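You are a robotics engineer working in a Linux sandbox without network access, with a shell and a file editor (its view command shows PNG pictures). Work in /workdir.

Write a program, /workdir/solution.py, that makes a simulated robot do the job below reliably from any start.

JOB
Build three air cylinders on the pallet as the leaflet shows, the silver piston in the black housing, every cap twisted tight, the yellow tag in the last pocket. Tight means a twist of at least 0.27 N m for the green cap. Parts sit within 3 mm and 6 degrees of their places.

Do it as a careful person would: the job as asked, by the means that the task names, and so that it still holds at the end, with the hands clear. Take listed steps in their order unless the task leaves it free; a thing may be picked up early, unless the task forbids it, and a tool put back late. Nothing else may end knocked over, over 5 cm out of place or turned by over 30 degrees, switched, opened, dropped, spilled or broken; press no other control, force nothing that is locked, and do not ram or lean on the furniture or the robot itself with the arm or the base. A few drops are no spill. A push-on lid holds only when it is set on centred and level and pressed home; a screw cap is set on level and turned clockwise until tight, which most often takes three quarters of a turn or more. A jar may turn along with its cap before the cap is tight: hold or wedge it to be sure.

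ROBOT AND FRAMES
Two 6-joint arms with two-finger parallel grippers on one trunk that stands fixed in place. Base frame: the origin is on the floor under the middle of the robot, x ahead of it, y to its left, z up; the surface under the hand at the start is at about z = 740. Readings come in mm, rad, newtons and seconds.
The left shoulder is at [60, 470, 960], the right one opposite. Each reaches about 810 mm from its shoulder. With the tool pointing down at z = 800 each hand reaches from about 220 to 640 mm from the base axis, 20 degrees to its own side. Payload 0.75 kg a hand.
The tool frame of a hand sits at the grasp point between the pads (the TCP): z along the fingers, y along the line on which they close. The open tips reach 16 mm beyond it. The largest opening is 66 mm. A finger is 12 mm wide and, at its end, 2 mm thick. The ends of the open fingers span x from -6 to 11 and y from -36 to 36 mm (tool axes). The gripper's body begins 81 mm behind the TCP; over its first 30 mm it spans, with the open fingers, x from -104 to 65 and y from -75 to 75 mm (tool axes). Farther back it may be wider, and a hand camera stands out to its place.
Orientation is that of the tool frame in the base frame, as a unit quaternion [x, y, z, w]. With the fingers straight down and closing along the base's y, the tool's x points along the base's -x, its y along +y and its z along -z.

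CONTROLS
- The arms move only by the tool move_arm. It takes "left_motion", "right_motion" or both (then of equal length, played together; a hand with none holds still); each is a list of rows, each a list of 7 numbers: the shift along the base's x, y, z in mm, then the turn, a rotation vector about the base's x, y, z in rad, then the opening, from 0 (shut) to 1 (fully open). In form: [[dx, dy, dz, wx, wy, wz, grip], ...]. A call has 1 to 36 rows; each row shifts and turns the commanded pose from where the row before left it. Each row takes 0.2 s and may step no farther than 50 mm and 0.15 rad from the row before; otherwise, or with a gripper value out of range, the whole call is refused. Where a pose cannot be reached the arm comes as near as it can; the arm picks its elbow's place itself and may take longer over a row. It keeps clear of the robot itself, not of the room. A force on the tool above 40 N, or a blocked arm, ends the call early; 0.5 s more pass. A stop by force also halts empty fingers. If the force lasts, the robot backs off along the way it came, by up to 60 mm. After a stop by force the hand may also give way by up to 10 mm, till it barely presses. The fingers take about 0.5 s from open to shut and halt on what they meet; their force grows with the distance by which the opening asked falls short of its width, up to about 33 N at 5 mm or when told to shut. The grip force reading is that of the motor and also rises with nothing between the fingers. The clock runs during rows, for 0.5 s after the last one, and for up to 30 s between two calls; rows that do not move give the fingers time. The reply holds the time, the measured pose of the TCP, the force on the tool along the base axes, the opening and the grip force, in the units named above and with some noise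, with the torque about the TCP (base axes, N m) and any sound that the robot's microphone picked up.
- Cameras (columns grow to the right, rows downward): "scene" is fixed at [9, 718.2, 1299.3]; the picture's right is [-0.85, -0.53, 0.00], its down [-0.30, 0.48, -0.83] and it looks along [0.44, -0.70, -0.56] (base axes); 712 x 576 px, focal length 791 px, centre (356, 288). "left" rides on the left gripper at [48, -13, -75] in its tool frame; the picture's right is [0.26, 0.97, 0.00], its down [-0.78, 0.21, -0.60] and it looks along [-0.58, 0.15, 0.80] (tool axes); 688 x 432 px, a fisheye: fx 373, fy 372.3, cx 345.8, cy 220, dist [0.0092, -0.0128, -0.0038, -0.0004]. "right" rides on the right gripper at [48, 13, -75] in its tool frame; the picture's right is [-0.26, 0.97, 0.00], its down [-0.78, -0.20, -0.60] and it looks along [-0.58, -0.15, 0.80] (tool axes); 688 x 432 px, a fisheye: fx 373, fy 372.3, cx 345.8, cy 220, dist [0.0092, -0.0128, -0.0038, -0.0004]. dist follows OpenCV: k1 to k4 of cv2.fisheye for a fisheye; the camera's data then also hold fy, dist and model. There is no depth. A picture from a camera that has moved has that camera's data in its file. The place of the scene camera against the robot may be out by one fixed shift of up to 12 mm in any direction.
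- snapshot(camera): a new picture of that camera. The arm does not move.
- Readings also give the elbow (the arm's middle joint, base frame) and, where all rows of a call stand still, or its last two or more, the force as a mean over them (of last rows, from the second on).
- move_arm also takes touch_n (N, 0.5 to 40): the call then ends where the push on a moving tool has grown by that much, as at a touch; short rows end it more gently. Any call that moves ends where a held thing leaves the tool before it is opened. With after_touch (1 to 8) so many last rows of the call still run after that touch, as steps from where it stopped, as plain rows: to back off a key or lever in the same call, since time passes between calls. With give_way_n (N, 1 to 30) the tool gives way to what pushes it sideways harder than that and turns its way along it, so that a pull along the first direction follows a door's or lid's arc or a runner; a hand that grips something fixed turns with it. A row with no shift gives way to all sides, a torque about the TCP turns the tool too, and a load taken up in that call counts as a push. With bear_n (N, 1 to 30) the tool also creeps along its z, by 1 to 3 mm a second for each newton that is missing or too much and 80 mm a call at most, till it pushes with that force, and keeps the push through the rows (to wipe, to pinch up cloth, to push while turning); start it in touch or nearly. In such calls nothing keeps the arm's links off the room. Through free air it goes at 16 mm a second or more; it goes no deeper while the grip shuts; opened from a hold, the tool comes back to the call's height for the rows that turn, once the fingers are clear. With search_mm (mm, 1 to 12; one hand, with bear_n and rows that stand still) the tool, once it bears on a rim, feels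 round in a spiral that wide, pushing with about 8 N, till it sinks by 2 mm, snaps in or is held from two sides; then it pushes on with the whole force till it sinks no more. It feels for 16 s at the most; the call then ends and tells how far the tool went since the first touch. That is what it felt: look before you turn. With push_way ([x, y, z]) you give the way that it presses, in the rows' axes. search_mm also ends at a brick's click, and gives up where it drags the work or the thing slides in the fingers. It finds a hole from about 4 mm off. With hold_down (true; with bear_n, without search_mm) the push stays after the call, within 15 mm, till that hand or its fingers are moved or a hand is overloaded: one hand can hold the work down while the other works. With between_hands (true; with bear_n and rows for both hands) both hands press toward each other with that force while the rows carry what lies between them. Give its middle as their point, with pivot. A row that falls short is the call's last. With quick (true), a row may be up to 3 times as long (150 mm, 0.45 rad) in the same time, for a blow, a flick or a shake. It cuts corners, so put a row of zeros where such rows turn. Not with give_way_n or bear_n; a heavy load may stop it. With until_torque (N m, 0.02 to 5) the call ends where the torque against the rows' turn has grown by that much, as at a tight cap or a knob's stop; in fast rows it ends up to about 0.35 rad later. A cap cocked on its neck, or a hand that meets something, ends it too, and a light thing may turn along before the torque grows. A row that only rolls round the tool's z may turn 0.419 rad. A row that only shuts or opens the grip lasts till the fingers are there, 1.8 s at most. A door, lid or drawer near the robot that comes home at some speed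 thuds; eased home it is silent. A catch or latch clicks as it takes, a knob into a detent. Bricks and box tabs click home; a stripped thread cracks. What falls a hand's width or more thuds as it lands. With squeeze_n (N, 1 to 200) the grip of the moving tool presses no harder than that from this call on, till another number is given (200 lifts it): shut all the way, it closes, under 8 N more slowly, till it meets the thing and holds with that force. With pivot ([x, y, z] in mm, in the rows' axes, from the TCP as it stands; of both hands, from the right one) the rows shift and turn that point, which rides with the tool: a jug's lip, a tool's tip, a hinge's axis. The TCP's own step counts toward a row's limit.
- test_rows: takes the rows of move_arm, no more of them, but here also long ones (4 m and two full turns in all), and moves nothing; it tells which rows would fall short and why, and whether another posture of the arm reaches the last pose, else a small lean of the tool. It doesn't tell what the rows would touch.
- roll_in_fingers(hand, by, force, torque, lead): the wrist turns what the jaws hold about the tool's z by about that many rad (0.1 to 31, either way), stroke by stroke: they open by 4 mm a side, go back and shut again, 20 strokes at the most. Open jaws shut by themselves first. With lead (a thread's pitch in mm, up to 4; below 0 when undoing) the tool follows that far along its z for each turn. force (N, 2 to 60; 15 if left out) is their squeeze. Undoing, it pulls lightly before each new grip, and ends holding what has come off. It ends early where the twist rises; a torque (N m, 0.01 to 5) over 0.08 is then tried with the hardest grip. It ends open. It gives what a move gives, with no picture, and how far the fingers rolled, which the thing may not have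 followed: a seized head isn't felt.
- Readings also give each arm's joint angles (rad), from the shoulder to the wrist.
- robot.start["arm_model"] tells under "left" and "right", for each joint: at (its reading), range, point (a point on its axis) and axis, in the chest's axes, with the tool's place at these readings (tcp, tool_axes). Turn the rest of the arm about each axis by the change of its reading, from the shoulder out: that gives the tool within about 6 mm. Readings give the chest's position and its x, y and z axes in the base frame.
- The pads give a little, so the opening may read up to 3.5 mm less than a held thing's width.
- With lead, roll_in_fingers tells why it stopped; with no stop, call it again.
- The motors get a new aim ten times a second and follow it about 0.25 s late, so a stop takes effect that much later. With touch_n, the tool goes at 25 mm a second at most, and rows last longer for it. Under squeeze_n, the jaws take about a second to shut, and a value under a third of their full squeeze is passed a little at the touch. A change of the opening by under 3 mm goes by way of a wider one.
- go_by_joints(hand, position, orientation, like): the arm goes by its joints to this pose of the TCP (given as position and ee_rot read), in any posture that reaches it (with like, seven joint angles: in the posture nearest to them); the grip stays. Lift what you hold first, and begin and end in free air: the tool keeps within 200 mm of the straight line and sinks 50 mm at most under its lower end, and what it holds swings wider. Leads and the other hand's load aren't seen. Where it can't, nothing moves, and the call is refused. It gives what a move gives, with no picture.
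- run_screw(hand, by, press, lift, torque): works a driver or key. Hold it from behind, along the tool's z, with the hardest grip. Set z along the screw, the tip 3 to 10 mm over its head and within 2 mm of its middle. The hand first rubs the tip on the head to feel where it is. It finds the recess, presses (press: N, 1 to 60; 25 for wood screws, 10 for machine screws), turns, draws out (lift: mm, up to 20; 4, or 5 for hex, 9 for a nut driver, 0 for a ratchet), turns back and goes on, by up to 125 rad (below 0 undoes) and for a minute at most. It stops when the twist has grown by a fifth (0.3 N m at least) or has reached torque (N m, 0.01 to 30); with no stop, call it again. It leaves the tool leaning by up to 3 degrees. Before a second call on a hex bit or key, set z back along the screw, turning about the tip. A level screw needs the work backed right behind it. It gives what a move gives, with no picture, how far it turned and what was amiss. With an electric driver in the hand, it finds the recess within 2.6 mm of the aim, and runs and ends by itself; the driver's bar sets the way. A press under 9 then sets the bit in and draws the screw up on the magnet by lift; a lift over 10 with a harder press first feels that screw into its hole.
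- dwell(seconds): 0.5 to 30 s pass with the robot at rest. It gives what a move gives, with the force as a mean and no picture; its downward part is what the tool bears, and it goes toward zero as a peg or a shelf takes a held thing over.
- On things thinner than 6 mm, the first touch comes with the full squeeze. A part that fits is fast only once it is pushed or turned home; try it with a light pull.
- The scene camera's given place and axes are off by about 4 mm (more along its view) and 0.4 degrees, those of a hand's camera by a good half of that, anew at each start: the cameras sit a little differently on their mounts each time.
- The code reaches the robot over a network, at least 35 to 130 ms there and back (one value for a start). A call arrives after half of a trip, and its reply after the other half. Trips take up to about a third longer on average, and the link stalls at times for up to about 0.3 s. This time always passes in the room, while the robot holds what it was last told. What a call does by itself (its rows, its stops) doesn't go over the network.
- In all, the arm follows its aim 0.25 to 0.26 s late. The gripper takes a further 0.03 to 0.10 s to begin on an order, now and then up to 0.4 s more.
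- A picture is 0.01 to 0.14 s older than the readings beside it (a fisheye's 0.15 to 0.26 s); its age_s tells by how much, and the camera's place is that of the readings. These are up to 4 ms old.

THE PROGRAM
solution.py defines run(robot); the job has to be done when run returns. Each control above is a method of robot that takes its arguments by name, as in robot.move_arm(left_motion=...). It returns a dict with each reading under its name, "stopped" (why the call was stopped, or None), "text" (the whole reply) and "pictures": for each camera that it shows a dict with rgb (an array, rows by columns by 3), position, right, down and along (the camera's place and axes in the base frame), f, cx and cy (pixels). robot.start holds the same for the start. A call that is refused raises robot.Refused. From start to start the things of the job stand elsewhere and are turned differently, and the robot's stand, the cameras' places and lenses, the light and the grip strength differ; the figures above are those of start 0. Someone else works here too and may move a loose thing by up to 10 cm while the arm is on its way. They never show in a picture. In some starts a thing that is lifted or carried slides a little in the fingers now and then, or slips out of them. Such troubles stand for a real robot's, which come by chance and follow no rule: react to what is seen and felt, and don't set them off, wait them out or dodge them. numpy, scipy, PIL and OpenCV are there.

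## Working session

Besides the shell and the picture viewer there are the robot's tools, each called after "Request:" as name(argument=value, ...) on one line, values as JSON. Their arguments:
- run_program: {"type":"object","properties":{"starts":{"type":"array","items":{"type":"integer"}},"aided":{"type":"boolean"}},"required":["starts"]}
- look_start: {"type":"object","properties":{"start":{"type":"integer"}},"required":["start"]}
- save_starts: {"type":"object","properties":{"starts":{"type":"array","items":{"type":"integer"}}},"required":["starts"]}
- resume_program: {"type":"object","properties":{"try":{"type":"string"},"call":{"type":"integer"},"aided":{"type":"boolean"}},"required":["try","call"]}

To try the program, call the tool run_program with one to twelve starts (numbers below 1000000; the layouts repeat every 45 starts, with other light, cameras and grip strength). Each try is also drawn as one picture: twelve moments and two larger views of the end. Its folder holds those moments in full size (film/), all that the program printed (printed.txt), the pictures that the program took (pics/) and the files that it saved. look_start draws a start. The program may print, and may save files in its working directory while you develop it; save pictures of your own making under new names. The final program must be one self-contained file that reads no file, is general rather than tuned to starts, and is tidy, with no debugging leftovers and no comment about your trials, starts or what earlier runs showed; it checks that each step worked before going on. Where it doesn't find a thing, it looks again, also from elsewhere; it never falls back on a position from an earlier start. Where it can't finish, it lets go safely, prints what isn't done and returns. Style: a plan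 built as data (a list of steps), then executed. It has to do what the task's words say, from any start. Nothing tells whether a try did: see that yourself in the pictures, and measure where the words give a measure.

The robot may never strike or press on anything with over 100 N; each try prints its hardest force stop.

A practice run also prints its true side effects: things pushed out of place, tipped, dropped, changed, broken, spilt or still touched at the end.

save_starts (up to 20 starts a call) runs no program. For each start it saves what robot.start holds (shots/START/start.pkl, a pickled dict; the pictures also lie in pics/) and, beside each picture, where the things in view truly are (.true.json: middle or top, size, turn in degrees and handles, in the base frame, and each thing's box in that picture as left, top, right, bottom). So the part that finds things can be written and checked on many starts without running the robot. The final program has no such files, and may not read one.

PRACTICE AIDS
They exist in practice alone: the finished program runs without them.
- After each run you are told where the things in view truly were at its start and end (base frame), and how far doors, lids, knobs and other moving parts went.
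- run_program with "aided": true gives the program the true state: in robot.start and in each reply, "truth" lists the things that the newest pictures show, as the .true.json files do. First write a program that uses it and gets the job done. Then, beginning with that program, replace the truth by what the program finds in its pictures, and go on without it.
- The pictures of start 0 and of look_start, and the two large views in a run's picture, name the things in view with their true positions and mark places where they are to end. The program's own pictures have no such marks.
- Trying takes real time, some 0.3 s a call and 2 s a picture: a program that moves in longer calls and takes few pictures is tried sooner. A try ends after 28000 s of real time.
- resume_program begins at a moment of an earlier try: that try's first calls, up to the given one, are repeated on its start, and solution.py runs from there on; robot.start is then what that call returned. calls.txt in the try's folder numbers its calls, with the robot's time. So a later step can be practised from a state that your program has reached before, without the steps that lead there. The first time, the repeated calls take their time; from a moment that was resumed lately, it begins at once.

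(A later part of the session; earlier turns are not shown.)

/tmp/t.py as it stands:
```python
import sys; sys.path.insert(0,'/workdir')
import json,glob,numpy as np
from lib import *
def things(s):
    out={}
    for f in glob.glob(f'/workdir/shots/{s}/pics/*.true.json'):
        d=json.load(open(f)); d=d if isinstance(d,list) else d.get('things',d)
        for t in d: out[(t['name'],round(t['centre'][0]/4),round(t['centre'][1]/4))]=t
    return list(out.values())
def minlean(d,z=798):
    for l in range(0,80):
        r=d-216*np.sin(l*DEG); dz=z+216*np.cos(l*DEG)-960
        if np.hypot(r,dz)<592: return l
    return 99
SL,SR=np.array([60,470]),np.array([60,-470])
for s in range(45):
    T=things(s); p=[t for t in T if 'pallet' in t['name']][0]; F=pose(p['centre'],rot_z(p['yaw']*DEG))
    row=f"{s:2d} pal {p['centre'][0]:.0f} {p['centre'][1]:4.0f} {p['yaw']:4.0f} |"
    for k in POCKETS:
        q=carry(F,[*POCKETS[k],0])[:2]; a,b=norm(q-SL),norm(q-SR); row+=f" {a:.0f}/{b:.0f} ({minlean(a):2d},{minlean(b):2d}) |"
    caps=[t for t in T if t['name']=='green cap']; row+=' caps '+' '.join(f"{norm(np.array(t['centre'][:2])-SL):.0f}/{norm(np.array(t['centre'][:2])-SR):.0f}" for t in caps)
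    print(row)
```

```bash
cd /workdir; cat src/f_room.py src/g_survey.py src/h_bench.py
```

```text
# ---------------------------------------------------------------------------- room to move

def box_corners(x, y, z):
    return np.array(list(itertools.product(x, y, z)), float)


def along_edges(corners, step):
    """Points along the edges of the convex body with these corners."""
    edges = {tuple(sorted(pair)) for face in ConvexHull(corners).simplices for pair in itertools.combinations(face, 2)}
    return np.concatenate([np.linspace(corners[a], corners[b], int(2 + norm(corners[a] - corners[b]) / step))
                           for a, b in edges])


@functools.lru_cache(None)
def hand_points(side, opening):
    """Points on the fingers, their seats, the rail, the motor, both cameras and the wrist, in the tool's frame."""
    seat = box_corners((-20, 20), (0, 28), (-78, -58))
    fingers = [along_edges(body, step) for part, step in ((FINGER_BODY, 4), (FINGER_ROOT, 10), (seat, 16))
               for body in on_both_fingers(part, opening)]
    rail = np.r_[box_corners((-18, 18), (-75, 75), (-101, -78)), box_corners((-33, 33), (-30, 30), (-101, -78))]
    bodies = [rail, box_corners((-60, 15), (-16, 16), (-137, -100)), box_corners((-110, -58), (-25, 25), (-142, -100)),
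              box_corners((30, 65), (-24 * side, -2 * side), (-96, -73)), box_corners((-35, 35), (-35, 35), (-230, -140))]
    return np.unique(np.concatenate(fingers + [along_edges(body, 16) for body in bodies]).round(1), axis=0)


@dataclass
class Block:
    """Something that stands in the way: an upright box with rounded corners, or a cylinder."""
    centre: np.ndarray
    top: float
    radius: float = 0.0
    half: tuple = (0.0, 0.0)
    yaw: float = 0.0

    def aside(self, points):
        """How far each point lies beside it."""
        beyond = abs((points[..., :2] - self.centre[:2]) @ rot_z(self.yaw)[:2, :2]) - self.half
        return norm(np.maximum(beyond, 0)) + np.minimum(beyond.max(-1), 0) - self.radius

    def distance(self, points):
        aside, above = self.aside(points), points[:, 2] - self.top
        return np.hypot(np.maximum(aside, 0), np.maximum(above, 0)) + np.minimum(np.maximum(aside, above), 0)

# ---------------------------------------------------------------------------- making out the bench

LEAFLET_LEAN, LEAFLET_LENGTH, LEAFLET_TOP = 26.8 * DEG, 297.0, 1010.0
PALLET_HALF, HOLDER_TOP, PEG_TOP = (86.0, 64.0), 754.0, 761.0
TRUNK = Block(np.zeros(2), 850.0, half=(170.0, 400.0))


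def find_leaflet(views, pallet):
    """The frame of the leaflet's board, x across it and y up it: the plane on which its print looks alike in all views."""
    prints = []
    for view in views:
        grey = np.log(view.colour.mean(2) + 0.05)
        detail = cv2.GaussianBlur(grey, (0, 0), 3) - cv2.GaussianBlur(grey, (0, 0), 9)
        prints.append(np.tanh(detail / 0.1) * cv2.erode(np.uint8(view.free), np.ones((21, 21))))
    board = np.mgrid[-240:241:8, 20:170:8, 0:1].reshape(3, -1).T

    def frame(distance, yaw):
        return pose([pallet[0, 3] + distance, pallet[1, 3], TABLE],
                    rot_z(yaw) @ rot_y(LEAFLET_LEAN - np.pi / 2) @ rot_z(-np.pi / 2))

    def likeness(guess):
        pixels = [view.project(carry(frame(*guess), board)) for view in views]
        seen = np.array([sample(image, at) * view.shows(at) for view, image, at in zip(views, prints, pixels)])
        return np.sum(seen.sum(0) ** 2 - (seen ** 2).sum(0))

    distance, yaw = max(itertools.product(np.arange(60, 300, 8), np.arange(-20, 21, 4) * DEG), key=likeness)
    return frame(*max(itertools.product(distance + np.arange(-6, 7, 2), yaw + np.arange(-3, 4) * DEG), key=likeness))


def colour_map(views, colours, height):
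    """For each cell, the share of the views in which it has one of these colours."""
    votes, count = 0, 0
    for view in views:
        covered, shown = mapped(view, np.float32(sum(colour.covers(view.colour) for colour in colours) > 0), height)
        votes, count = votes + covered * shown, count + shown
    return votes / np.maximum(count, 1)


def disc(radius):
    return cv2.getStructuringElement(cv2.MORPH_ELLIPSE, (int(2 * radius / CELL) | 1,) * 2)


def find_holders(views):
    """The teal holders."""
    teal = cv2.morphologyEx(np.uint8(colour_map(views, [TEAL, GREENISH], HOLDER_TOP) > 0.45), cv2.MORPH_CLOSE, disc(18))
    teal = cv2.morphologyEx(teal, cv2.MORPH_OPEN, disc(12))
    holders = []
    for contour in cv2.findContours(teal, cv2.RETR_EXTERNAL, cv2.CHAIN_APPROX_NONE)[0]:
        centre, size, angle = cv2.minAreaRect(np.float32(MAP[contour[:, 0, 1], contour[:, 0, 0]]))
        if 35 < min(size) < 80 and max(size) > 90:
            holders.append(Block(np.array(centre), HOLDER_TOP, half=np.array(size) / 2, yaw=angle * DEG))
    return holders


def find_cloth(views):
    """Blocks that cover any red thing that is larger than a housing."""
    red = cv2.morphologyEx(np.uint8(colour_map(views, [REDDISH], 770) > 0.4), cv2.MORPH_CLOSE, disc(8))
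    red = cv2.morphologyEx(red, cv2.MORPH_OPEN, disc(32))
    inward = CELL * cv2.distanceTransform(red, cv2.DIST_L2, 5)[::20, ::20]
    return [Block(place, TABLE + min(80, 40 + depth), 22) for place, depth in zip(MAP[::20, ::20][inward > 0], inward[inward > 0])]


def likely_places(views, kind, heights, allowed, count):
    """Places on the map where edges of all directions meet the kind's colour, the likeliest first."""
    blur = (0, 0), (0.5 * kind.radius + 2) / CELL
    total, weight = 0, 0.5
    for view in views:
        colours, shown = mapped(view, view.colour, heights + kind.height / 2)
        slope = np.dstack(np.gradient(np.log(colours[..., 2 if kind is SPRING else 1] + 0.05)))
        slope = slope / (norm(slope) + 0.04)[..., None] * cv2.erode(np.uint8(shown), np.ones((3, 3)))[..., None]
        slope = slope[..., 0] + 1j * slope[..., 1]
        edges, straight = cv2.GaussianBlur(abs(slope) ** 2, *blur), slope ** 2
        knots = edges - np.hypot(cv2.GaussianBlur(straight.real, *blur), cv2.GaussianBlur(straight.imag, *blur))
        total = total + knots * cv2.GaussianBlur(np.float32(kind.colour.covers(colours) & shown), *blur)
        weight = weight + cv2.GaussianBlur(np.float32(shown), *blur) ** 2
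    cue = allowed * total / weight
    peaks = (cue == cv2.dilate(cue, disc(kind.radius))) & (cue > max(0.02, 0.12 * cue.max()))
    return MAP[peaks][np.argsort(-cue[peaks])][:count]


# Where each hand takes the pictures of a survey: x, y to its own side, heading to its own side and lean in degrees.
SURVEY = {"left": [(250, 280, -15, -10), (380, 280, -5, -10), (500, 220, -45, -5), (400, 100, -10, -10), (250, 110, 5, -10)],
          "right": [(250, 210, -15, -10), (380, 210, -5, -10), (500, 150, -45, -5), (400, 40, -10, -10), (250, 50, 5, -10)]}
SURVEY_HEIGHT, TRAVEL_HEIGHT = 940.0, 838.0


class Bench:
    """The robot's two arms and all that is known about the things in front of it."""

    def __init__(self, robot, kinds):
        self.arms = [Arm(robot, "right"), Arm(robot, "left")]
        self.arms[0].other, self.arms[1].other = self.arms[::-1]
        self.calibration = Calibration(self.arms)
        self.wanted = list(kinds)
        self.loose, self.holders, self.cloth = [], [], []
        self.filled = {pocket: [] for pocket in POCKETS}
        self.ledges = {}
        self.leaflet = self.area = None
        self.parked = set()

    # ---- room

    @property
    def pallet(self):
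        return self.calibration.pallet

    @property
    def pallet_block(self):
        return Block(self.pallet[:3, 3], PALLET_TOP, half=PALLET_HALF, yaw=yaw_of(self.pallet))

    def pocket(self, name):
        return carry(self.pallet, [*POCKETS[name], 0])

    def top_in(self, pocket):
        return PALLET_TOP + max([kind.seat + kind.height for kind in self.filled[pocket]], default=0)

    def blocks(self, but=()):
        """All that is in the way, but for these parts and for what stands in these pockets."""
        blocks = [TRUNK, self.pallet_block, *self.holders, *self.cloth]
        blocks += [Block(holder.centre, PEG_TOP, 4, np.where(holder.half > 40, holder.half - 15, 0), holder.yaw)
                   for holder in self.holders]
        blocks += [Block(self.pocket(name), self.top_in(name), RADIUS) for name in POCKETS
                   if self.filled[name] and name not in but]
        for part in self.loose:
            if part not in but:
                size = part.kind.radius if part.upright else np.hypot(part.kind.radius, part.kind.height / 2)
                blocks.append(Block(part.middle, 2 * part.middle[2] - part.level + 4 * (not part.upright), size + 1))
        return blocks

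    def clearance(self, arm, tool, opening, blocks):
        """How near the hand comes to anything, less an allowance that grows toward its wrist."""
        local = hand_points(arm.side, round(opening))
        points, behind = carry(tool, local), TIP[2] - local[:, 2]
        room = np.maximum((points - self.leaflet[:3, 3]) @ self.leaflet[:3, 2], points[:, 2] - LEAFLET_TOP) - 4
        room = np.where(behind > 35, np.minimum(room, points[:, 2] - TABLE), room) - np.minimum(0.05 * behind, 5)
        least = room.min()
        for block in blocks:
            low = points[:, 2] < block.top + 15
            if low.any():
                least = min(least, np.min(block.distance(points[low]) - np.minimum(0.05 * behind[low], 5)))
        return least

    def free_spots(self, part, count=9):
        """Places on the bare table, well apart, at which this part can be set down."""
        cells = MAP[::6, ::6].reshape(-1, 2)
        room = np.min([block.aside(cells) for block in self.blocks([part])], 0)
        room = np.minimum(room, -(cells - self.leaflet[:2, 3]) @ unit(self.leaflet[:2, 1]) - 15) - part.kind.radius
        room[(cells @ self.area[:, :2].T + self.area[:, 2]).max(1) > 0] = 0
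        liking = np.where(room > 12, np.minimum(room, 50) - 0.04 * norm(cells - [350, 0]), -np.inf)
        spots = []
        while len(spots) < count and liking.max() > -np.inf:
            spots.append(np.r_[cells[np.argmax(liking)], TABLE])
            liking[norm(cells - spots[-1][:2]) < 55] = -np.inf
        return spots

    # ---- getting about

    def travel(self, arm, goal, rest=1, alone=True):
        """Takes the hand up, over everything and down to the goal, once the other hand is out of the way."""
        if alone:
            self.park(arm.other)
        self.parked.discard(arm)
        for height, bow in ((0, 0), (30, 30), (70, 70)):
            up, across, down = arm.route(goal, TRAVEL_HEIGHT + height, bow)
            if self.leaflet is None or all(self.clearance(arm, arm.forward(joints), 66, [TRUNK]) > 4 for joints in across):
                break
        path = [arm.backward(arm.read)]
        for joints in up + across + down:
            if abs(joints - path[-1]).max() > 1e-4:
                path.append(joints)
        if path[1:]:
            arm.follow(path[1:], rest)

    def park(self, arm):
        if arm not in self.parked:
            self.travel(arm, pose([270, 400 * arm.side, 1000], tool_axes(-15 * DEG * arm.side, 0)), rest=0, alone=False)
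            self.parked.add(arm)

    # ---- looking

    def look(self, arm):
        view = arm.look()
        self.calibration.follow(view)
        return view

    def see_pallet(self, view, least=30):
        """Corrects the pallet's pose and the arm's errors by what the view shows of the pallet."""
        bare = copy.copy(view)
        for name in POCKETS:
            if self.filled[name]:
                bare.hide(self.pocket(name) + np.r_[ring(RADIUS, 0), ring(RADIUS, self.top_in(name) - PALLET_TOP)], 3)
        fit = self.calibration.learn(bare, pallet_outline([name for name in POCKETS if not self.filled[name]]), least=least)
        view.camera = bare.camera
        return fit

    def vantage(self, view, swing):
        """A pose from which the hand that took this view sees the most of the pallet."""
        arm, probe, centre = view.arm, copy.copy(view), self.pallet[:3, 3]
        points = carry(self.pallet, pallet_outline(POCKETS)[:, 0])
        heading = arm.bearing(centre) + swing

        def worth(tool):
            probe.camera = tool @ arm.mount
            if tool[0, 3] < 235 or arm.strain(tool) > 8:
                return -1
            return probe.shows(probe.project(points), 25).mean() * (probe.eye - centre)[2] / norm(probe.eye - centre) ** 1.5

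        return max((pose([*(centre - back * rot_z(heading)[:, 0])[:2], height], tool_axes(heading, lean * DEG))
                    for back in range(20, 280, 20) for height in (880, 910) for lean in (-10, 0, 10, 20)), key=worth)

    def find_pallet(self, views):
        """Finds the pallet in the views, then looks at it closely with each hand. Returns these further views."""
        score, guess = spot_pallet(views, 18)
        if score < 3:
            raise Setback("the pallet is not to be seen")
        self.calibration.set_pallet(guess, 15, 5 * DEG)
        closer = []
        for arm in self.arms[::-1]:
            for swing in (25, -25, 0, 45):
                self.travel(arm, self.vantage(next(view for view in views if view.arm is arm), swing * DEG))
                view = self.look(arm)
                score, start = spot_pallet([view], 4, self.pallet)
                if score > 1.5 and self.calibration.learn(view, pallet_outline(POCKETS, label=False), start):
                    closer.append(view)
                dev.log('vantage', arm.name, score, len(closer), self.calibration.state[:3])  #DBG
                if sum(view.arm is arm for view in closer) == 2:
                    break
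            else:
                raise Setback(f"the {arm.name} hand does not make out the pallet")
        for view in views + closer:
            view.arm.place(view)
        turned = self.pallet @ pose([0, 0, 0], rot_z(np.pi))
        if print_on_label(views + closer, turned) > print_on_label(views + closer, self.pallet):
            self.calibration.state[2] += np.pi
        return closer

    def survey(self, offset=(0, 0)):
        """Looks over the whole table with both hands, and notes where the parts lie that are still wanted."""
        views, first = [], self.leaflet is None
        for arm in self.arms:
            arm.want_opening(MAX_OPENING)
            for x, y, heading, lean in SURVEY[arm.name]:
                self.travel(arm, pose([x + offset[0], arm.side * (y + offset[1]), SURVEY_HEIGHT],
                                      tool_axes(arm.side * heading * DEG, lean * DEG)))
                views.append(arm.look())
            if first:
                arm.find_fingers([view for view in views if view.arm is arm])
        closer = self.find_pallet(views) if first else []
        for view in views:
            self.calibration.follow(view)
            self.see_pallet(view, least=40)
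        views += closer
        self.calibration.forget_passing(views)
        leaflet = find_leaflet(views, self.pallet) if first else self.leaflet
        for view in views:
            view.hide(carry(leaflet, box_corners((-320, 320), (0, LEAFLET_LENGTH), (0, 1))), 2)
        if first:
            self.leaflet, self.holders, self.cloth = leaflet, find_holders(views), find_cloth(views)
        self.loose = []
        for kind in sorted(set(self.wanted), key=lambda kind: (-kind.radius, -kind.least_score, kind.name)):
            self.loose += self.search(views, kind, self.wanted.count(kind) + 5)[:self.wanted.count(kind) + 1]
        if first:
            self.area = ConvexHull([part.middle[:2] for part in self.loose if part.score > 0.4]
                                   + list(carry(self.pallet, ring(100, 0))[:, :2])).equations
        dev.log('loose', *[f'\n  {p.kind.name} {p.middle} tilt {tilt_of(p.frame) / DEG:.0f} {p.score:.2f}' for p in self.loose])  #DBG

    def levels_at(self, place, kind):
        """The heights on which a part near this place may rest."""
        beside = min([holder.aside(place) for holder in self.holders], default=99)
        off_pallet = self.pallet_block.aside(place)
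        return ([TABLE] * int(beside > -10 and off_pallet > -12) + [PALLET_TOP] * int(off_pallet < 3)
                + [PEG_TOP if kind is CAP else HOLDER_TOP] * int(beside < 4))

    def search(self, views, kind, count, within=None):
        """The parts of this kind that the views show, the surest first, where no other thing is known to be."""
        heights, allowed = np.full(MAP.shape[:2], TABLE), (MAP - self.leaflet[:2, 3]) @ self.leaflet[:2, 1] < 0
        for block in self.holders + [self.pallet_block]:
            heights[block.aside(MAP) < 0] = block.top
        taken = [Block(self.pocket(name), 0, RADIUS + 4) for name in POCKETS if self.filled[name]]
        taken += [Block(part.middle, 0, part.kind.radius + 3) for part in self.loose
                  if part.kind is not kind and part.score > 0.4]
        allowed &= TRUNK.aside(MAP) > 8
        if within is not None:
            allowed &= within.aside(MAP) < 0
        for block in taken:
            allowed &= block.aside(MAP) > 0
        found = []
        for place in likely_places(views, kind, heights, allowed, count):
            levels = self.levels_at(place, kind)
            spot = np.r_[place, levels[0] + kind.height / 2]
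            near = sorted((view for view in views if view.shows(view.project(spot), 8)
                           and norm(spot - view.eye) < 2 * (view.eye - spot)[2]), key=lambda view: norm(spot - view.eye))[:4]
            if near:
                attitudes = kind.attitudes()[::1 if len(views) == 1 else kind.phases]
                score, frame, level = max(((*best_frame(near, kind, [kind.resting(axes, place, level) for axes in attitudes],
                                                        4 if kind is SPRING else 11), level) for level in levels),
                                          key=lambda result: result[0])
                part = Part(kind, frame, level, score)
                if score > kind.least_score and all(block.aside(part.middle) > 0 for block in taken):
                    found.append(part)
        found.sort(key=lambda part: -part.score)
        return [part for k, part in enumerate(found)
                if all(norm(part.middle - other.middle) > 1.7 * kind.radius for other in found[:k])]
```

```bash
cd /workdir; cat exp26.py; cat exp28.py; cat dev.py off.py
```

```text
import sys; sys.path.insert(0,'/workdir')
import dev; from dev import log
REPLAY=('017_start11',71)
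red=lambda eye: housing_outline(eye,10.5,np.array([1.,0,0]),-RED)
def run(robot):
    robot=dev.Rec(robot,REPLAY); L,R=Arm(robot,'left'),Arm(robot,'right'); cal=Calibration([L,R]); L.other,R.other=R,L
    T={}
    for t in robot.start['truth']: T.setdefault(t['name'],[]).append(t)
    pal=T['assembly pallet'][0]; cal.set_pallet(pose(pal['centre'],rot_z(pal['yaw']*DEG)),1,0.01)
    free=list(POCKETS)
    def at(arm,p,lean,dh=0):
        return pose(np.array(p,float)-tool_axes(arm.bearing(p)+dh*DEG,lean*DEG)@TIP,tool_axes(arm.bearing(p)+dh*DEG,lean*DEG))
    def look(arm,learn=True):
        cal.follow(arm); v=arm.look(); arm.hide_fingers(v)
        if learn:
            f=cal.learn(arm,v,pallet_outline(free)); log(robot.n,'look',arm.name,f and (f.matched,f.shown),cal.state[:3],arm.errors[:6]/DEG,arm.errors[6:9])
        return v
    def state(arm,what=''): log(robot.n,what,arm.name,'tip',carry(arm.tool,TIP),'hl',np.array(heading_and_lean(arm.tool))/DEG,'w',arm.opening,robot.last[arm.name+'_finger_force'],'F',arm.force,'M',arm.moment,robot.last['stopped'])
    def go(arm,*t,**k):
        arm.move(*t,**k); e=twist_between(t[-1],arm.tool); log(robot.n,'go',e[:3],e[3:]/DEG)
    def truth(*names):
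        for t in robot.truth:
            if any(n in t['name'] for n in names) and (abs(t['centre'][2]-790)<25 or 'pallet' in t['name']): log('   truth',t['name'],t['centre'],t.get('yaw'),t.get('tilt'),t['foot_top_z'])
    for a in(L,R): go(a,at(a,[280,330*a.side,980],0),rest=1)
    c=cal.pallet[:3,3]
    for a in(R,L):
        vs=[a.look()]; go(a,at(a,c+[-40,30*a.side,130],10),rest=1); vs.append(a.look()); log(a.find_fingers(vs),a.mount[:3,3])
        look(a)
        for d,l,dh in(([-60,10*a.side,80],15,35*a.side),([-20,50*a.side,70],5,-30*a.side)):
            go(a,at(a,c+d,l,dh),rest=1); look(a)
        if a is R: go(a,at(a,[380,-260,900],10))
    def up(arm): return shifted(arm.tool,[0,0,max(0,880-arm.tool[2,3])])
    def lower(arm,point,z,**k):
        path=arm.sink(point,z); arm.drive(arm.course(path),path[-1],**k)
    def pick(arm,p,lean,opening,dh=0,fit=None,**k):
        t=at(arm,p,lean,dh); arm.grip=opening/66
        go(arm,up(arm),shifted(t,[0,0,100]),shifted(t,[0,0,35]),rest=1); v=look(arm)
        if fit: p=fit(v); t=at(arm,p,lean,dh)
        go(arm,arm.hover(t,12)); n=robot.n; ok=arm.line_up(TIP,np.array(p,float),0.7); log('line up',ok,robot.n-n)
        lower(arm,TIP,p[2]); log('pick error',carry(arm.tool,TIP)-p); look(arm,False)
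        arm.set_opening(0,**k); state(arm,'shut'); g=arm.tool
        go(arm,shifted(arm.tool,[0,0,15]),shifted(t,[0,0,70]),step=15,rest=1); state(arm,'lifted'); look(arm,False)
        return g
    def insert(arm,held,goal,depth,lean,dh=0,refit=None,press=3):
        # goal: pose of the part's foot at first contact
        def tool(): 
            ax=tool_axes(arm.bearing(goal[:3,3])+dh*DEG,lean*DEG); z=ax@held[:3,2]; ax=turn(np.cross(z,UP))@ax
            return pose(goal[:3,3]-ax@held[:3,3],ax)
        go(arm,shifted(tool(),[0,0,60]),shifted(tool(),[0,0,25]),rest=1); v=look(arm,False)
        if refit: held,goal=refit(v,held,goal)
        go(arm,arm.hover(tool(),6),step=8); n=robot.n; ok=arm.line_up(held[:3,3],goal[:3,3],0.4); log('line up',ok,robot.n-n)
        look(arm,False)
        path=arm.sink(held[:3,3],goal[2,3]-1.5); 
        last=arm.forward(path[-1]); path+=[arm.backward(x) for x in stretch(last,shifted(last,[0,0,1.5-depth-press]),3)]
        arm.send(arm.course(path)); state(arm,'down'); log('foot',carry(arm.tool,held[:3,3])-goal[:3,3]); look(arm,False); look(L if arm is R else R,False)
        return held,goal
    def release(arm,opening):
        arm.set_opening(opening); state(arm,'open'); go(arm,shifted(arm.tool,[0,0,35]),step=10,rest=1); v=look(arm,False); look(L if arm is R else R,False); return v
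    def show(what,f): log(what,f.frame[:3,3],'tilt %.1f'%(tilt_of(f.frame)/DEG),f.matched,f.shown)
    pk=lambda: carry(cal.pallet,[*POCKETS['back left'],0]); log('pocket',pk())
    K=dev.ticket('cap17'); log('TICKET',K)
    H=pose([*T['red housing'][0]['centre'][:2],740])
    def moved(v):
        t=[t for t in robot.truth if t['name']=='red housing']
        if t: H[:2,3]=t[0]['centre'][:2]
        return [*H[:2,3],753]
    g=pick(L,[*H[:2,3],753],10,60,fit=moved)
    def refit(outline,target=None,L=L):
        def f(v,held,goal):
            a=fit_outline([v],outline,L.tool@held,spread(1.5,1.5,0.7,.02,.02,.001),(8,5,3,2.5)); show('held',a); log(' moved',a.frame[:3,3]-(L.tool@held)[:3,3])
            if target is None:
                v.hide(carry(a.frame,np.r_[circle(21,0,ANY,count=8)[:,0],circle(21,25,ANY,count=8)[:,0]]),3); h=inverse(L.tool)@a.frame
                log(cal.learn(L,v,pallet_outline(free))); return h,pose(pk())
            return inverse(L.tool)@a.frame,goal
        return f
    insert(L,inverse(g)@H,pose(pk()),4,10,refit=refit(red)); truth('red'); v=release(L,55); truth('red','pallet'); free.remove('back left')
    def housing(v):
        f=fit_outline([v],red,pose(pk()-[0,0,4]),spread(1,1,.3,.002,.002,.001),(6,4,3,2.5)); show('housing',f); return f.frame
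    H=housing(v); hy=[t for t in robot.truth if t['name']=='red housing'][0]['yaw']
    C=pose([*T['green cap'][0]['centre'][:2],761]); cy=T['green cap'][0]['yaw']
    def capfit(v):
        f=fit_outline([v],cap_outline,C,spread(1,1,.3,.002,.002,.001),(6,4,3,2.5)); show('cap',f); C[:]=f.frame; return C[:3,3]+[0,0,6.6]
    g=pick(L,C[:3,3]+[0,0,6.6],0,56,dh=-16,fit=capfit)
    dh=wrap(hy+60-cy+(heading_and_lean(g)[0]-L.bearing(pk()))/DEG-30,120)+30; log('yaws',hy,cy,'dh',dh)
    def both(v,held,goal):
        held,goal=refit(cap_outline,1)(v,held,goal); v.hide(carry(L.tool@held,np.r_[circle(21,4,ANY,count=12)[:,0],circle(21,8,ANY,count=12)[:,0]]),3)
        return held,shifted(housing(v),[0,0,25])
    held,goal=insert(L,inverse(g)@C,shifted(H,[0,0,25]),4.4,0,dh=dh,refit=both,press=2); truth('green','red')
    KJ=np.array([60,245,280,40,100,10.])
    def bearing_on(arm,read,point,force,moment=np.zeros(3),way=0.):
        q=arm.backward(read); f=lambda q: arm.forward(q)@pose(point)
        J=np.stack([twist_between(f(q),f(q+1e-5*e))/1e-5 for e in np.eye(6)],1); J[:3]/=1000
        return arm.aim(q+J.T@np.r_[force,moment]/KJ,way)
    def theta():
        d={t['name']:t for t in robot.truth if abs(t['centre'][2]-790)<12 or 'pallet' in t['name']}
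        try: log('      THETA',wrap(d['red housing']['yaw']+60-d['green cap']['yaw']-30,120)+30,'housing',d['red housing']['centre'],d['red housing']['yaw'],d['red housing']['tilt'],'pallet',d['assembly pallet']['centre'],d['assembly pallet']['yaw'])
        except KeyError: log('      not seen',list(d))
    release(L,52); theta(); arm=L; c=goal[:3,3]+[0,0,4]
    def set_on(dh,off=0,opening=31.5):
        nonlocal c
        point=np.array([3.6+off,0,16.55]); ax=tool_axes(arm.bearing(c)+dh*DEG,0); arm.grip=opening/66
        go(arm,shifted(arm.tool,[0,0,max(0,810+16-arm.tool[2,3])]),pose(c+[0,0,25]-ax@point,ax),rest=1); v=look(arm,False)
        f=fit_outline([v],cap_outline,pose(c-[0,0,8]),spread(3,3,.3,.002,.002,.001),(14,9,6,4,3,2.5)); show('cap',f); c=f.frame[:3,3]+[0,0,8]
        go(arm,arm.hover(pose(c-ax@point,ax),6),step=8); log('line up',arm.line_up(point,c,0.7)); lower(arm,point,c[2]); log('error',carry(arm.tool,point)-c)
        return point
    def stroke(point,N,angle,side=(0,0),moment=(0,0),torque=None):
        start=arm.read; cc=carry(start,point); B=rot_z(heading_and_lean(start)[0]); W=lambda a: (rot_z(a)@B@[*side,-N],rot_z(a)@B@[*moment,0])
        log('STROKE',N,angle,side,moment,torque)
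        st=arm.send([bearing_on(arm,start,point,W(0)[0]*k,W(0)[1]*k) for k in(0.4,0.8,1)],rest=1); state(arm,'pressed')
        if not st:
            st=arm.send([bearing_on(arm,spun(start,cc,a),point,*W(a)) for a in -np.arange(4,angle+1,4)*DEG],**({'until_torque':torque} if torque else {})); state(arm,'twist'); log('   shift',carry(arm.read,point)-cc,'dq',1000*(arm.backward(arm.command)-arm.backward(arm.read)))
            if st: log(st)
            if st and 'measured one' not in st: arm.command=bearing_on(arm,arm.read,point,*W(0))
        pass
        end=arm.read; arm.send([arm.aim(arm.backward(end))])
        return st
    p=set_on(110)
    log('N',robot.n)
    P=np.array([3.6,0,16.55])
    def capat(v,expected,s=3):
        f=fit_outline([v],cap_outline,expected,spread(s,s,1,.01,.01,.001),(14,9,6,4,3,2.5)); show('cap',f); return f.frame
    def roll(arm,angle,step=8,**k):
        q=arm.backward(arm.command); rows=[]
        n=int(np.ceil(abs(angle)/step))
        for a in np.linspace(0,angle,n+1)[1:]: rows.append(arm.command@pose([0,0,0],rot_z(a*DEG)) if 0 else arm.command@pose(P)@pose([0,0,0],rot_z(a*DEG))@pose(-P))
        return arm.send(rows,**k)
    def set_on(depth,dh,opening=48):
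        nonlocal c
        ax=tool_axes(L.bearing(c)+dh*DEG,0); L.grip=opening/66
        go(L,shifted(L.tool,[0,0,max(0,810+16-L.tool[2,3])]),pose(c+[0,0,20]-ax@P,ax),rest=1); v=look(L,False)
        c=capat(v,pose(c-[0,0,8]))[:3,3]+[0,0,8]
        go(L,L.hover(pose(c-ax@P,ax),6),step=8); log('line up',L.line_up(P,c-[0,0,depth],0.7)); lower(L,P,c[2]-depth); log('error',carry(L.tool,P)-c+[0,0,depth])
    go(L,shifted(L.tool,[0,0,15]))
    set_on(3,30); v=look(L,False); log('cap in hand',carry(inverse(L.tool),capat(v,pose(c-[0,0,8]),1)[:3,3]+[0,0,8])-P)
    L.set_opening(0); state(L,'shut'); look(L,False)
    for i in range(4): roll(L,15); state(L,'run down')
    look(L,False); theta()
    L.set_opening(48); lower(L,P,c[2]-10); L.set_opening(0); state(L,'deep'); held=inverse(L.tool)@pose(c)
    go(L,shifted(L.tool,[0,0,20]),step=10); go(L,shifted(L.tool,[0,0,90])); 
    M=np.array([350,0,905.]); ax=tool_axes(L.bearing(M)+30*DEG,0); go(L,pose(M-ax@held[:3,3],ax),rest=1); v=look(L,False); truth('red')
    top=capat(v,L.tool@held@pose([0,0,-8]),1)@pose([0,0,8]); held=inverse(L.tool)@top; log('held',held[:3,3])
    ax=tool_axes(97*DEG,90*DEG); G=np.array([3.6,0,11]); foot=lambda: carry(L.tool@held,[0,0,-29+5])
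    R.grip=60/66; q0=R.backward(R.read); q1=R.backward(R.as_read(pose(foot()-ax@(G+[0,0,60]),ax))); path=list(np.linspace(q0,q1,25)[1:]); log(q0,q1,[R.forward(q)[:3,3] for q in path[::4]])
    R.drive(R.course(path),path[-1],rest=1); state(R,'arrived'); look(R,False)
    go(R,pose(foot()-ax@(G+[0,0,35]),ax),step=10,rest=1); look(R,False); robot.snapshot(camera='scene'); look(L,False)
    go(R,pose(foot()-ax@G,ax),step=8,rest=1); look(R,False); look(L,False)
    R.set_opening(0); state(R,'holds'); state(L); look(R,False); robot.snapshot(camera='scene')
    L.set_opening(48); state(L,'open'); v=look(L,False); top=capat(v,L.tool@held@pose([0,0,-8]),2)@pose([0,0,8]); log('top in hand',carry(inverse(L.tool),top[:3,3])-P)
    c=top[:3,3]; go(L,shifted(L.tool,[0,0,14]),step=5); log('line up',L.line_up(P,c-[0,0,3],0.7)); lower(L,P,c[2]-3); v=look(L,False); top=capat(v,top@pose([0,0,-8]),2)@pose([0,0,8]); log('top in hand',carry(inverse(L.tool),top[:3,3])-P)
    L.set_opening(0); state(L,'rim')
    def yaws(): log('   yaws',[(t['name'],t['yaw'],t['tilt'],t['centre']) for t in robot.truth if t['centre'][2]>850])
    look(L,False); yaws()
    for i in range(16):
        roll(L,5,rest=1); tau=L.moment@L.read[:3,2]; log(robot.n,'h %.1f'%(heading_and_lean(L.read)[0]/DEG),'tau %.2f'%tau,'dq6 %.3f'%(L.backward(L.command)-L.backward(L.read))[5],'R M',R.moment,'F',L.force,R.force)
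        if i%4==3: look(L,False); yaws()
        if abs(tau)>0.5: break
    look(L,False); yaws(); look(R,False); robot.snapshot(camera='scene')
import sys,time; sys.path.insert(0,'/workdir')
import dev; from dev import log
SURVEY={'left':[(250,280,-15,-10),(380,280,-5,-10),(500,220,-45,-5),(400,100,-10,-10),(250,110,5,-10)],
    'right':[(250,-210,15,-10),(380,-210,5,-10),(500,-150,45,-5),(400,-40,10,-10),(250,-50,-5,-10)]}
def raised(arm,tool,height):
    tool=shifted(tool,UP*max(0,height-carry(tool,TIP)[2]))
    for _ in range(20):
        if arm.backward(tool)[2]>JOINT_LOW[2]: break
        tool=shifted(tool,-5*rot_z(arm.bearing(tool[:3,3]))[:,0])
    return tool
def travel(arm,goal,height=850,rest=1):
    a,b=raised(arm,arm.tool,height),raised(arm,goal,height)
    path=arm.joints_along([a],40); end=arm.as_read(b); path+=arm.swing(path[-1],arm.backward(end))
    if norm(b[:3,3]-goal[:3,3])>1: path+=[arm.backward(x) for x in stretch(end,arm.as_read(goal),35)]
    arm.follow(path,rest)
def vantage(arm,sample_view,pallet,swing):
    probe=copy.copy(sample_view); pts=carry(pallet,pallet_outline(POCKETS)[:,0]); c=pallet[:3,3]; best=(-1,None)
    h=arm.bearing(c)+swing
    for back,z,lean in itertools.product(range(20,260,20),(870,900),(-10,0,10,20)):
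        t=pose([*(c-back*rot_z(h)[:,0])[:2],z],tool_axes(h,lean*DEG))
        if not arm.reaches(t) or arm.backward(t)[4]<0.45 or t[0,3]<235: continue
        probe.camera=t@arm.mount; s=probe.shows(probe.project(pts),25).mean()*(probe.eye[2]-c[2])/norm(probe.eye-c)**1.5
        if s>best[0]: best=(s,t)
    return best[1]
def run(robot):
    t0=time.time(); robot=dev.Rec(robot); L,R=Arm(robot,'left'),Arm(robot,'right'); L.other,R.other=R,L; cal=Calibration([L,R])
    T=[]
    def add():
        for t in robot.truth:
            if not any(o['name']==t['name'] and norm(np.subtract(o['centre'],t['centre']))<4 for o in T): T.append(t)
    def park(a): travel(a,pose([270,400*a.side,1010],tool_axes(-15*a.side*DEG,0)),rest=0)
    add(); V=[]
    for a in(L,R): a.grip=1.0; park(a)
    for a in(R,L):
        for x,y,h,l in SURVEY[a.name]: travel(a,pose([x,y,940],tool_axes(h*DEG,l*DEG))); V.append(a.look()); add()
        a.find_fingers(V[-5:]); park(a)
    s,f=max((spot_pallet(v) for v in V),key=lambda x:x[0]); cal.set_pallet(f,25,6*DEG); log('spot',s,f[:2,3])
    rims=pallet_outline(POCKETS)[:160]
    for a in(R,L):
        for sw in(25,-25):
            t=vantage(a,[v for v in V if v.arm is a][0],cal.pallet,sw*DEG); log(t[:3,3],np.array(heading_and_lean(t))/DEG)
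            travel(a,t); v=a.look(); add(); cal.follow(v); s,f=spot_pallet(v,cal.pallet); fit=cal.learn(v,rims,start=f); log(robot.n,s,fit and (fit.matched,fit.shown),cal.state[:3],a.errors[:6]/DEG)
        park(a)
    rng=np.random.default_rng(1)
    parts=[t for t in T if t['name'].split()[-1] in('piston','spring','housing','tag','cap')]
    for a in(R,L):
        k=0
        for t in sorted(parts,key=lambda t:np.arctan2(t['centre'][1],t['centre'][0]-400)):
            p=np.array([*t['centre'][:2],max(t['centre'][2]+45,812)])
            if (p[1]>40)!=(a is L) and t['tilt']<45 and t['name']!='silver piston': continue
            dh=rng.uniform(-40,40)*DEG
            for lean in(0,10,20,30):
                ax=tool_axes(a.bearing(p)+dh,lean*DEG); tool=pose(p-ax@TIP,ax)
                if a.reaches(tool): break
            else: continue
            travel(a,tool,840); a.look(); k+=1
            if k in(2,4):
                goal=carry(a.tool,TIP)+[1,1,-12]; log('EXP reach',norm((goal-a.shoulder)[:2]))
                a.line_up(TIP,goal,0.7); path=a.sink(TIP,goal[2]); a.drive(a.course(path),path[-1]); log(' sunk',carry(a.tool,TIP)-goal)
                a.send([a.aim(a.backward(a.read))]); log(' relaxed',carry(a.tool,TIP)-goal); goal[2]+=rng.choice([-2,2])
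                for i in range(4):
                    q0=a.backward(a.read); q=a.solve(TIP,goal,[2,3,4]); sh=np.outer([-30,20,-14,9,-5,0],[0,0,0.6,0.65,-1,0])/1000*(abs(q-q0)*[0,0,400,200,200,0]>0.5)
                    a.drive([a.aim(q+x) for x in sh],q,trust=0.5); log(' elbow',carry(a.tool,TIP)-goal,1000*(q-q0),1000*(a.backward(a.read)-q))
        park(a)
    log(robot.spent,time.time()-t0,robot.last['time'])
"""development harness: records calls, can fast-forward through a recorded try"""
import pickle, glob, os, sys, time, numpy as np, cv2
np.set_printoptions(precision=2,suppress=True,linewidth=200)
_log=None
def log(*a):
    global _log
    if _log is None: _log=open('log.txt','w')
    print(*a,file=_log,flush=True)
def pack(r):
    r=dict(r); r.pop('text',None) if not r.get('stopped') else None
    if r.get('pictures'): r['pictures']={k:{**p,'rgb':cv2.imencode('.png',np.asarray(p['rgb']))[1]} for k,p in r['pictures'].items()}
    return r
def unpack(r):
    r=dict(r); r.setdefault('text','')
    if r.get('pictures'): r['pictures']={k:{**p,'rgb':cv2.imdecode(p['rgb'],1)} for k,p in r['pictures'].items()}
    return r
def records(run):
    out=[]; f=open(f'/workdir/runs/{run}/rec.pkl','rb')
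    while True:
        try: out.append(pickle.load(f))
        except Exception: return out
class End(BaseException): pass
class Rec:
    class Refused(Exception): pass
    def __init__(s,robot,replay=None,save=True):
        s.spent={}; s.robot=robot; s.n=0; s.f=open('rec.pkl','wb') if save else None; s.old=[]
        if robot is not None: s.Refused=robot.Refused
        if replay: s.old=records(replay[0])[:replay[1]+1]; s.start=unpack(s.old[0][2])
        else: s.start=robot.start
        s.last=s.start; s.truth=s.start.get('truth'); s.put('start',{},s.start)
    def put(s,n,k,r):
        if s.f: pickle.dump((n,k,pack(r)),s.f); s.f.flush()
    def __getattr__(s,name):
        def call(**k):
            s.n+=1
            if s.n<len(s.old):
                if s.old[s.n][0]!=name: log('REPLAY MISMATCH',s.n,name,s.old[s.n][0]); raise End()
                r=unpack(s.old[s.n][2]); k=s.old[s.n][1]
            elif s.robot is None: raise End()
            else:
                t0=time.time(); r=getattr(s.robot,name)(**k); s.spent[name]=s.spent.get(name,0)+time.time()-t0
            s.put(name,k,r); s.truth=r.get('truth',s.truth)
            if 'time' in r: s.last=r
            return r
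        return call
def ticket(tag):
    """a different small number for each try that runs with this tag"""
    os.makedirs('/workdir/tickets',exist_ok=True)
    for i in range(1000):
        try: os.close(os.open(f'/workdir/tickets/{tag}_{i}',os.O_CREAT|os.O_EXCL)); return i
        except FileExistsError: pass
"""offline helpers: views of a recorded run"""
from lib import *; import dev; from mont import *
np.set_printoptions(precision=2,suppress=True,linewidth=200)
class Fake:
    def __init__(s,start): s.start=start
    def snapshot(s,camera): return s.next
def load(run,upto=10**6):
    R=dev.records(run)[:upto]; rb=Fake(dev.unpack(R[0][2])); L,Rt=Arm(rb,'left'),Arm(rb,'right'); L.other,Rt.other=Rt,L; A={'left':L,'right':Rt}; views=[]; T=[]
    def add(ts):
        for t in ts:
            if not any(o['name']==t['name'] and np.linalg.norm(np.subtract(o['centre'],t['centre']))<4 for o in T): T.append(t)
    add(rb.start.get('truth',[]))
    for n,(name,k,r) in enumerate(R):
        if 'left_position' in r: L.take_reading(r); Rt.take_reading(r)
        if name=='snapshot':
            add(r.get('truth',[]))
            if k['camera']!='scene': rb.next=dev.unpack(r); v=A[k['camera']].look(); v.n=n; v.truth=r.get('truth'); views.append(v)
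    return L,Rt,views,T
import os,pickle,glob
def calibrated(run,log=False):
    L,R,V,T=load(run); n=10 if run>'028' else 8; cal=Calibration([L,R])
    for a in(L,R): a.find_fingers([v for v in V[:n] if v.arm is a])
    for v in V[n:]: v.arm.place(v); v.arm.hide_fingers(v)
    f='v/cal_%s.pkl'%run
    if os.path.exists(f) and not log:
        cams,cal.state=pickle.load(open(f,'rb'))
        for v,c in zip(V,cams): v.camera=c
        return cal,V,T
    cal.set_pallet(spot_pallet(V[:n],18)[1],15,5*DEG); rims=pallet_outline(POCKETS)[:160]; out=[]
    for v in (V[n:n+4] if n==10 else V[:n]):
        cal.follow(v); s,st=spot_pallet([v],4,cal.pallet); fit=cal.learn(v,rims,start=st) if s>1.5 else None; out.append(fit and fit.matched)
    for v in V: v.arm.place(v)
    a,b=print_on_label(V[:n+4],cal.pallet),print_on_label(V[:n+4],cal.pallet@pose([0,0,0],rot_z(np.pi)))
    if b>a: cal.state[2]+=np.pi
    for v in V[:n]: cal.follow(v); fit=cal.learn(v,pallet_outline(POCKETS)); out.append(fit and fit.matched)
    for k in cal.slots.values(): cal.state[k[12:]]=0
    for arm in(L,R): arm.errors=cal.errors(arm,cal.state)
    for v in V: v.arm.place(v)
    p=[t for t in T if 'pallet' in t['name']][0]
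    if log: print(run,'%.2f %.2f'%(a,b),cal.state[:2]-p['centre'][:2],'%.1f'%wrap(cal.state[2]/DEG-p['yaw'],360),out)
    pickle.dump(([v.camera for v in V],cal.state),open(f,'wb'))
    return cal,V,T
RUNS=[r[5:] for r in sorted(glob.glob('runs/028*'))]
def target_of(v):
    tip=carry(v.camera@inverse(v.arm.mount),TIP)
    c=[t for t in v.truth if t['name'].split()[-1] in('piston','spring','housing','tag','cap')]
    return min(c,key=lambda t:norm(tip[:2]-t['centre'][:2]))
KINDS={k.name:k for k in(RED_HOUSING,BLACK_HOUSING,SILVER_HOUSING,BLACK_PISTON,SILVER_PISTON,CAP)}; KINDS['bronze spring']=SPRING; KINDS['yellow data tag']=TAG
def closeups():
    for run in RUNS:
        cal,V,T=calibrated(run)
        for v in V[14:]:
            t=target_of(v); c=np.array(t['centre'],float)
            if v.shows(v.project(c),25): yield run,v,t,c,KINDS[t['name']],(761 if 'cap' in t['name'] else 754 if c[2]>758 else 740)
def draw(v,kind,frame,r=45,k=4):
    c=v.project(kind.middle(frame)).astype(int); im=crop(v.rgb[...,::-1].copy(),*c,r,k)
    for p in projected_outline(v,kind.outline(carry(inverse(frame),v.eye)),frame)[1]:
        cv2.circle(im,tuple(np.int32(((p-c+r+0.5)*k-0.5)*16)),12,(0,255,0),-1,cv2.LINE_AA,4)
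    return im
ALL=[RED_HOUSING,BLACK_HOUSING,SILVER_HOUSING,BLACK_PISTON,BLACK_PISTON,SILVER_PISTON,SPRING,SPRING,SPRING,CAP,CAP,CAP,TAG]
def bench_of(run):
    f='v/bench_%s.pkl'%run
    cal,V,T=calibrated(run); b=Bench(cal.arms[0].robot,ALL); b.calibration=cal; b.arms=cal.arms; views=V[:14]
    if os.path.exists(f): b.leaflet,b.holders,b.cloth=pickle.load(open(f,'rb'))
    else: b.leaflet=find_leaflet(views,b.pallet)
    for v in views: v.hide(carry(b.leaflet,box_corners((-320,320),(0,297),(0,1))),2)
    if not os.path.exists(f): b.holders,b.cloth=find_holders(views),find_cloth(views); pickle.dump((b.leaflet,b.holders,b.cloth),open(f,'wb'))
    return b,V,T
```

```bash
cd /workdir; cat t.py; cat mont.py show.py truth.py; ls runs | tail -15; ls runs/028_start0 | head; cat runs/028_start0/log.txt | head -40
```

```text
from off import *
import time,sys
for run in RUNS[int(sys.argv[1])::2]:
    b,V,T=bench_of(run); t0=time.time(); views=V[:14]
    for kind in sorted(set(b.wanted), key=lambda kind: (-kind.radius, -kind.least_score, kind.name)):
        b.loose += b.search(views, kind, b.wanted.count(kind) + 5)[:b.wanted.count(kind) + 1]
    out=[]; t1=time.time()
    for p in b.loose:
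        o=min([t for t in T if KINDS.get(t['name']) is p.kind],key=lambda t:norm(p.middle-t['centre'])); d=norm(p.middle-o['centre'])
        if d>8 or (o['tilt']<45)!=p.upright or p.kind in(SILVER_PISTON,) or p.score<0.3: out.append('%s %.2f d%.0f%s'%(p.kind.name,p.score,d,' TILT' if (o['tilt']<45)!=p.upright else ''))
    print(run[4:],len(b.loose),'%.0fs'%(t1-t0),out)
    out=[]
    for v in V[14:]:
        t=target_of(v); c=np.array(t['centre'],float); k=KINDS[t['name']]
        if not v.shows(v.project(c),25): continue
        P=b.search([v],k,3,Block(c,0,30)); p=P and P[0]
        if not p: out.append('NONE '+k.name)
        elif norm(p.middle-c)>7 or (t['tilt']<45)!=p.upright or p.score<k.least_score+.15: out.append('%s %.2f d%.0f%s n%d'%(k.name,p.score,norm(p.middle-c),' TILT' if (t['tilt']<45)!=p.upright else '',v.n))
        if p and (k is CAP or 'housing' in k.name):
            f=fit_outline([v],k.outline,p.frame,spread(2,2,1.5,.005,.005,.01),(3,2.5,2)).frame
            a,cl=turn_of_marks(v,f,*((15,8,4) if k is CAP else (16.3,25,11))); out.append('%s%.0f/%.1f'%(k.name[0],wrap(a/DEG-t['yaw']-20,120),cl))
    print('    close %.0fs'%(time.time()-t1),*out)
import sys,cv2,numpy as np
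def mont(files,out,cols=3,scale=1.0,labels=None):
    ims=[]
    for i,f in enumerate(files):
        im=cv2.imread(f) if isinstance(f,str) else f.copy()
        if scale!=1: im=cv2.resize(im,None,fx=scale,fy=scale,interpolation=cv2.INTER_AREA if scale<1 else cv2.INTER_CUBIC)
        if labels: cv2.putText(im,str(labels[i]),(5,18),0,0.6,(0,255,255),2)
        ims.append(im)
    h=max(i.shape[0] for i in ims); w=max(i.shape[1] for i in ims)
    rows=(len(ims)+cols-1)//cols
    M=np.zeros((rows*h,cols*w,3),np.uint8)
    for i,im in enumerate(ims):
        M[i//cols*h:i//cols*h+im.shape[0],i%cols*w:i%cols*w+im.shape[1]]=im
    cv2.imwrite(out,M)
def crop(f,cx,cy,r,k=5,gain=1.0,gamma=1.0):
    im=cv2.imread(f) if isinstance(f,str) else f
    im=cv2.copyMakeBorder(im,r,r,r,r,cv2.BORDER_CONSTANT)[int(cy):int(cy)+2*r,int(cx):int(cx)+2*r]
    im=cv2.resize(im,None,fx=k,fy=k,interpolation=cv2.INTER_CUBIC)
    return np.clip(255*(im/255*gain)**gamma,0,255).astype(np.uint8)
"""show.py run n1 n2 ... : montage of the pictures taken by these calls"""
import sys,dev,numpy as np; from mont import *
def pics(run,ns):
    R=dev.records(run); out=[]
    for n in ns:
        r=dev.unpack(R[n][2]); out+=[(f'{n} {k}',p['rgb'][...,::-1].copy()) for k,p in r.get('pictures',{}).items()]
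    return out
if __name__=='__main__':
    a=sys.argv[2:]; z=a[0]=='z'; a=a[z:]
    P=pics(sys.argv[1],[int(x) for x in a])
    if z: mont([crop(p,340,135,125,2,1.15,0.75) for l,p in P],'v/a.png',3,1,[l for l,p in P])
    else: mont([p for l,p in P],'v/a.png',2 if len(P)<7 else 3,1 if len(P)<7 else 0.75,[l for l,p in P])
import json,pickle,numpy as np
def truth(s):
    out=[]
    for c in ['scene','left','right']:
        for t in json.load(open(f'shots/{s}/pics/000_{c}.true.json'))['things']:
            if not any(o['name']==t['name'] and o['centre']==t['centre'] for o in out): out.append(t)
    return out
def start(s): return pickle.load(open(f'shots/{s}/start.pkl','rb'))
027_start5
027_start6
027_start9
028_start1
028_start10
028_start16
028_start20
028_start26
028_start29
028_start35
028_start38
028_start4
028_start42
028_start43
028_start5ls: cannot access 'runs/028_start0': No such file or directory
cat: runs/028_start0/log.txt: No such file or directory
```

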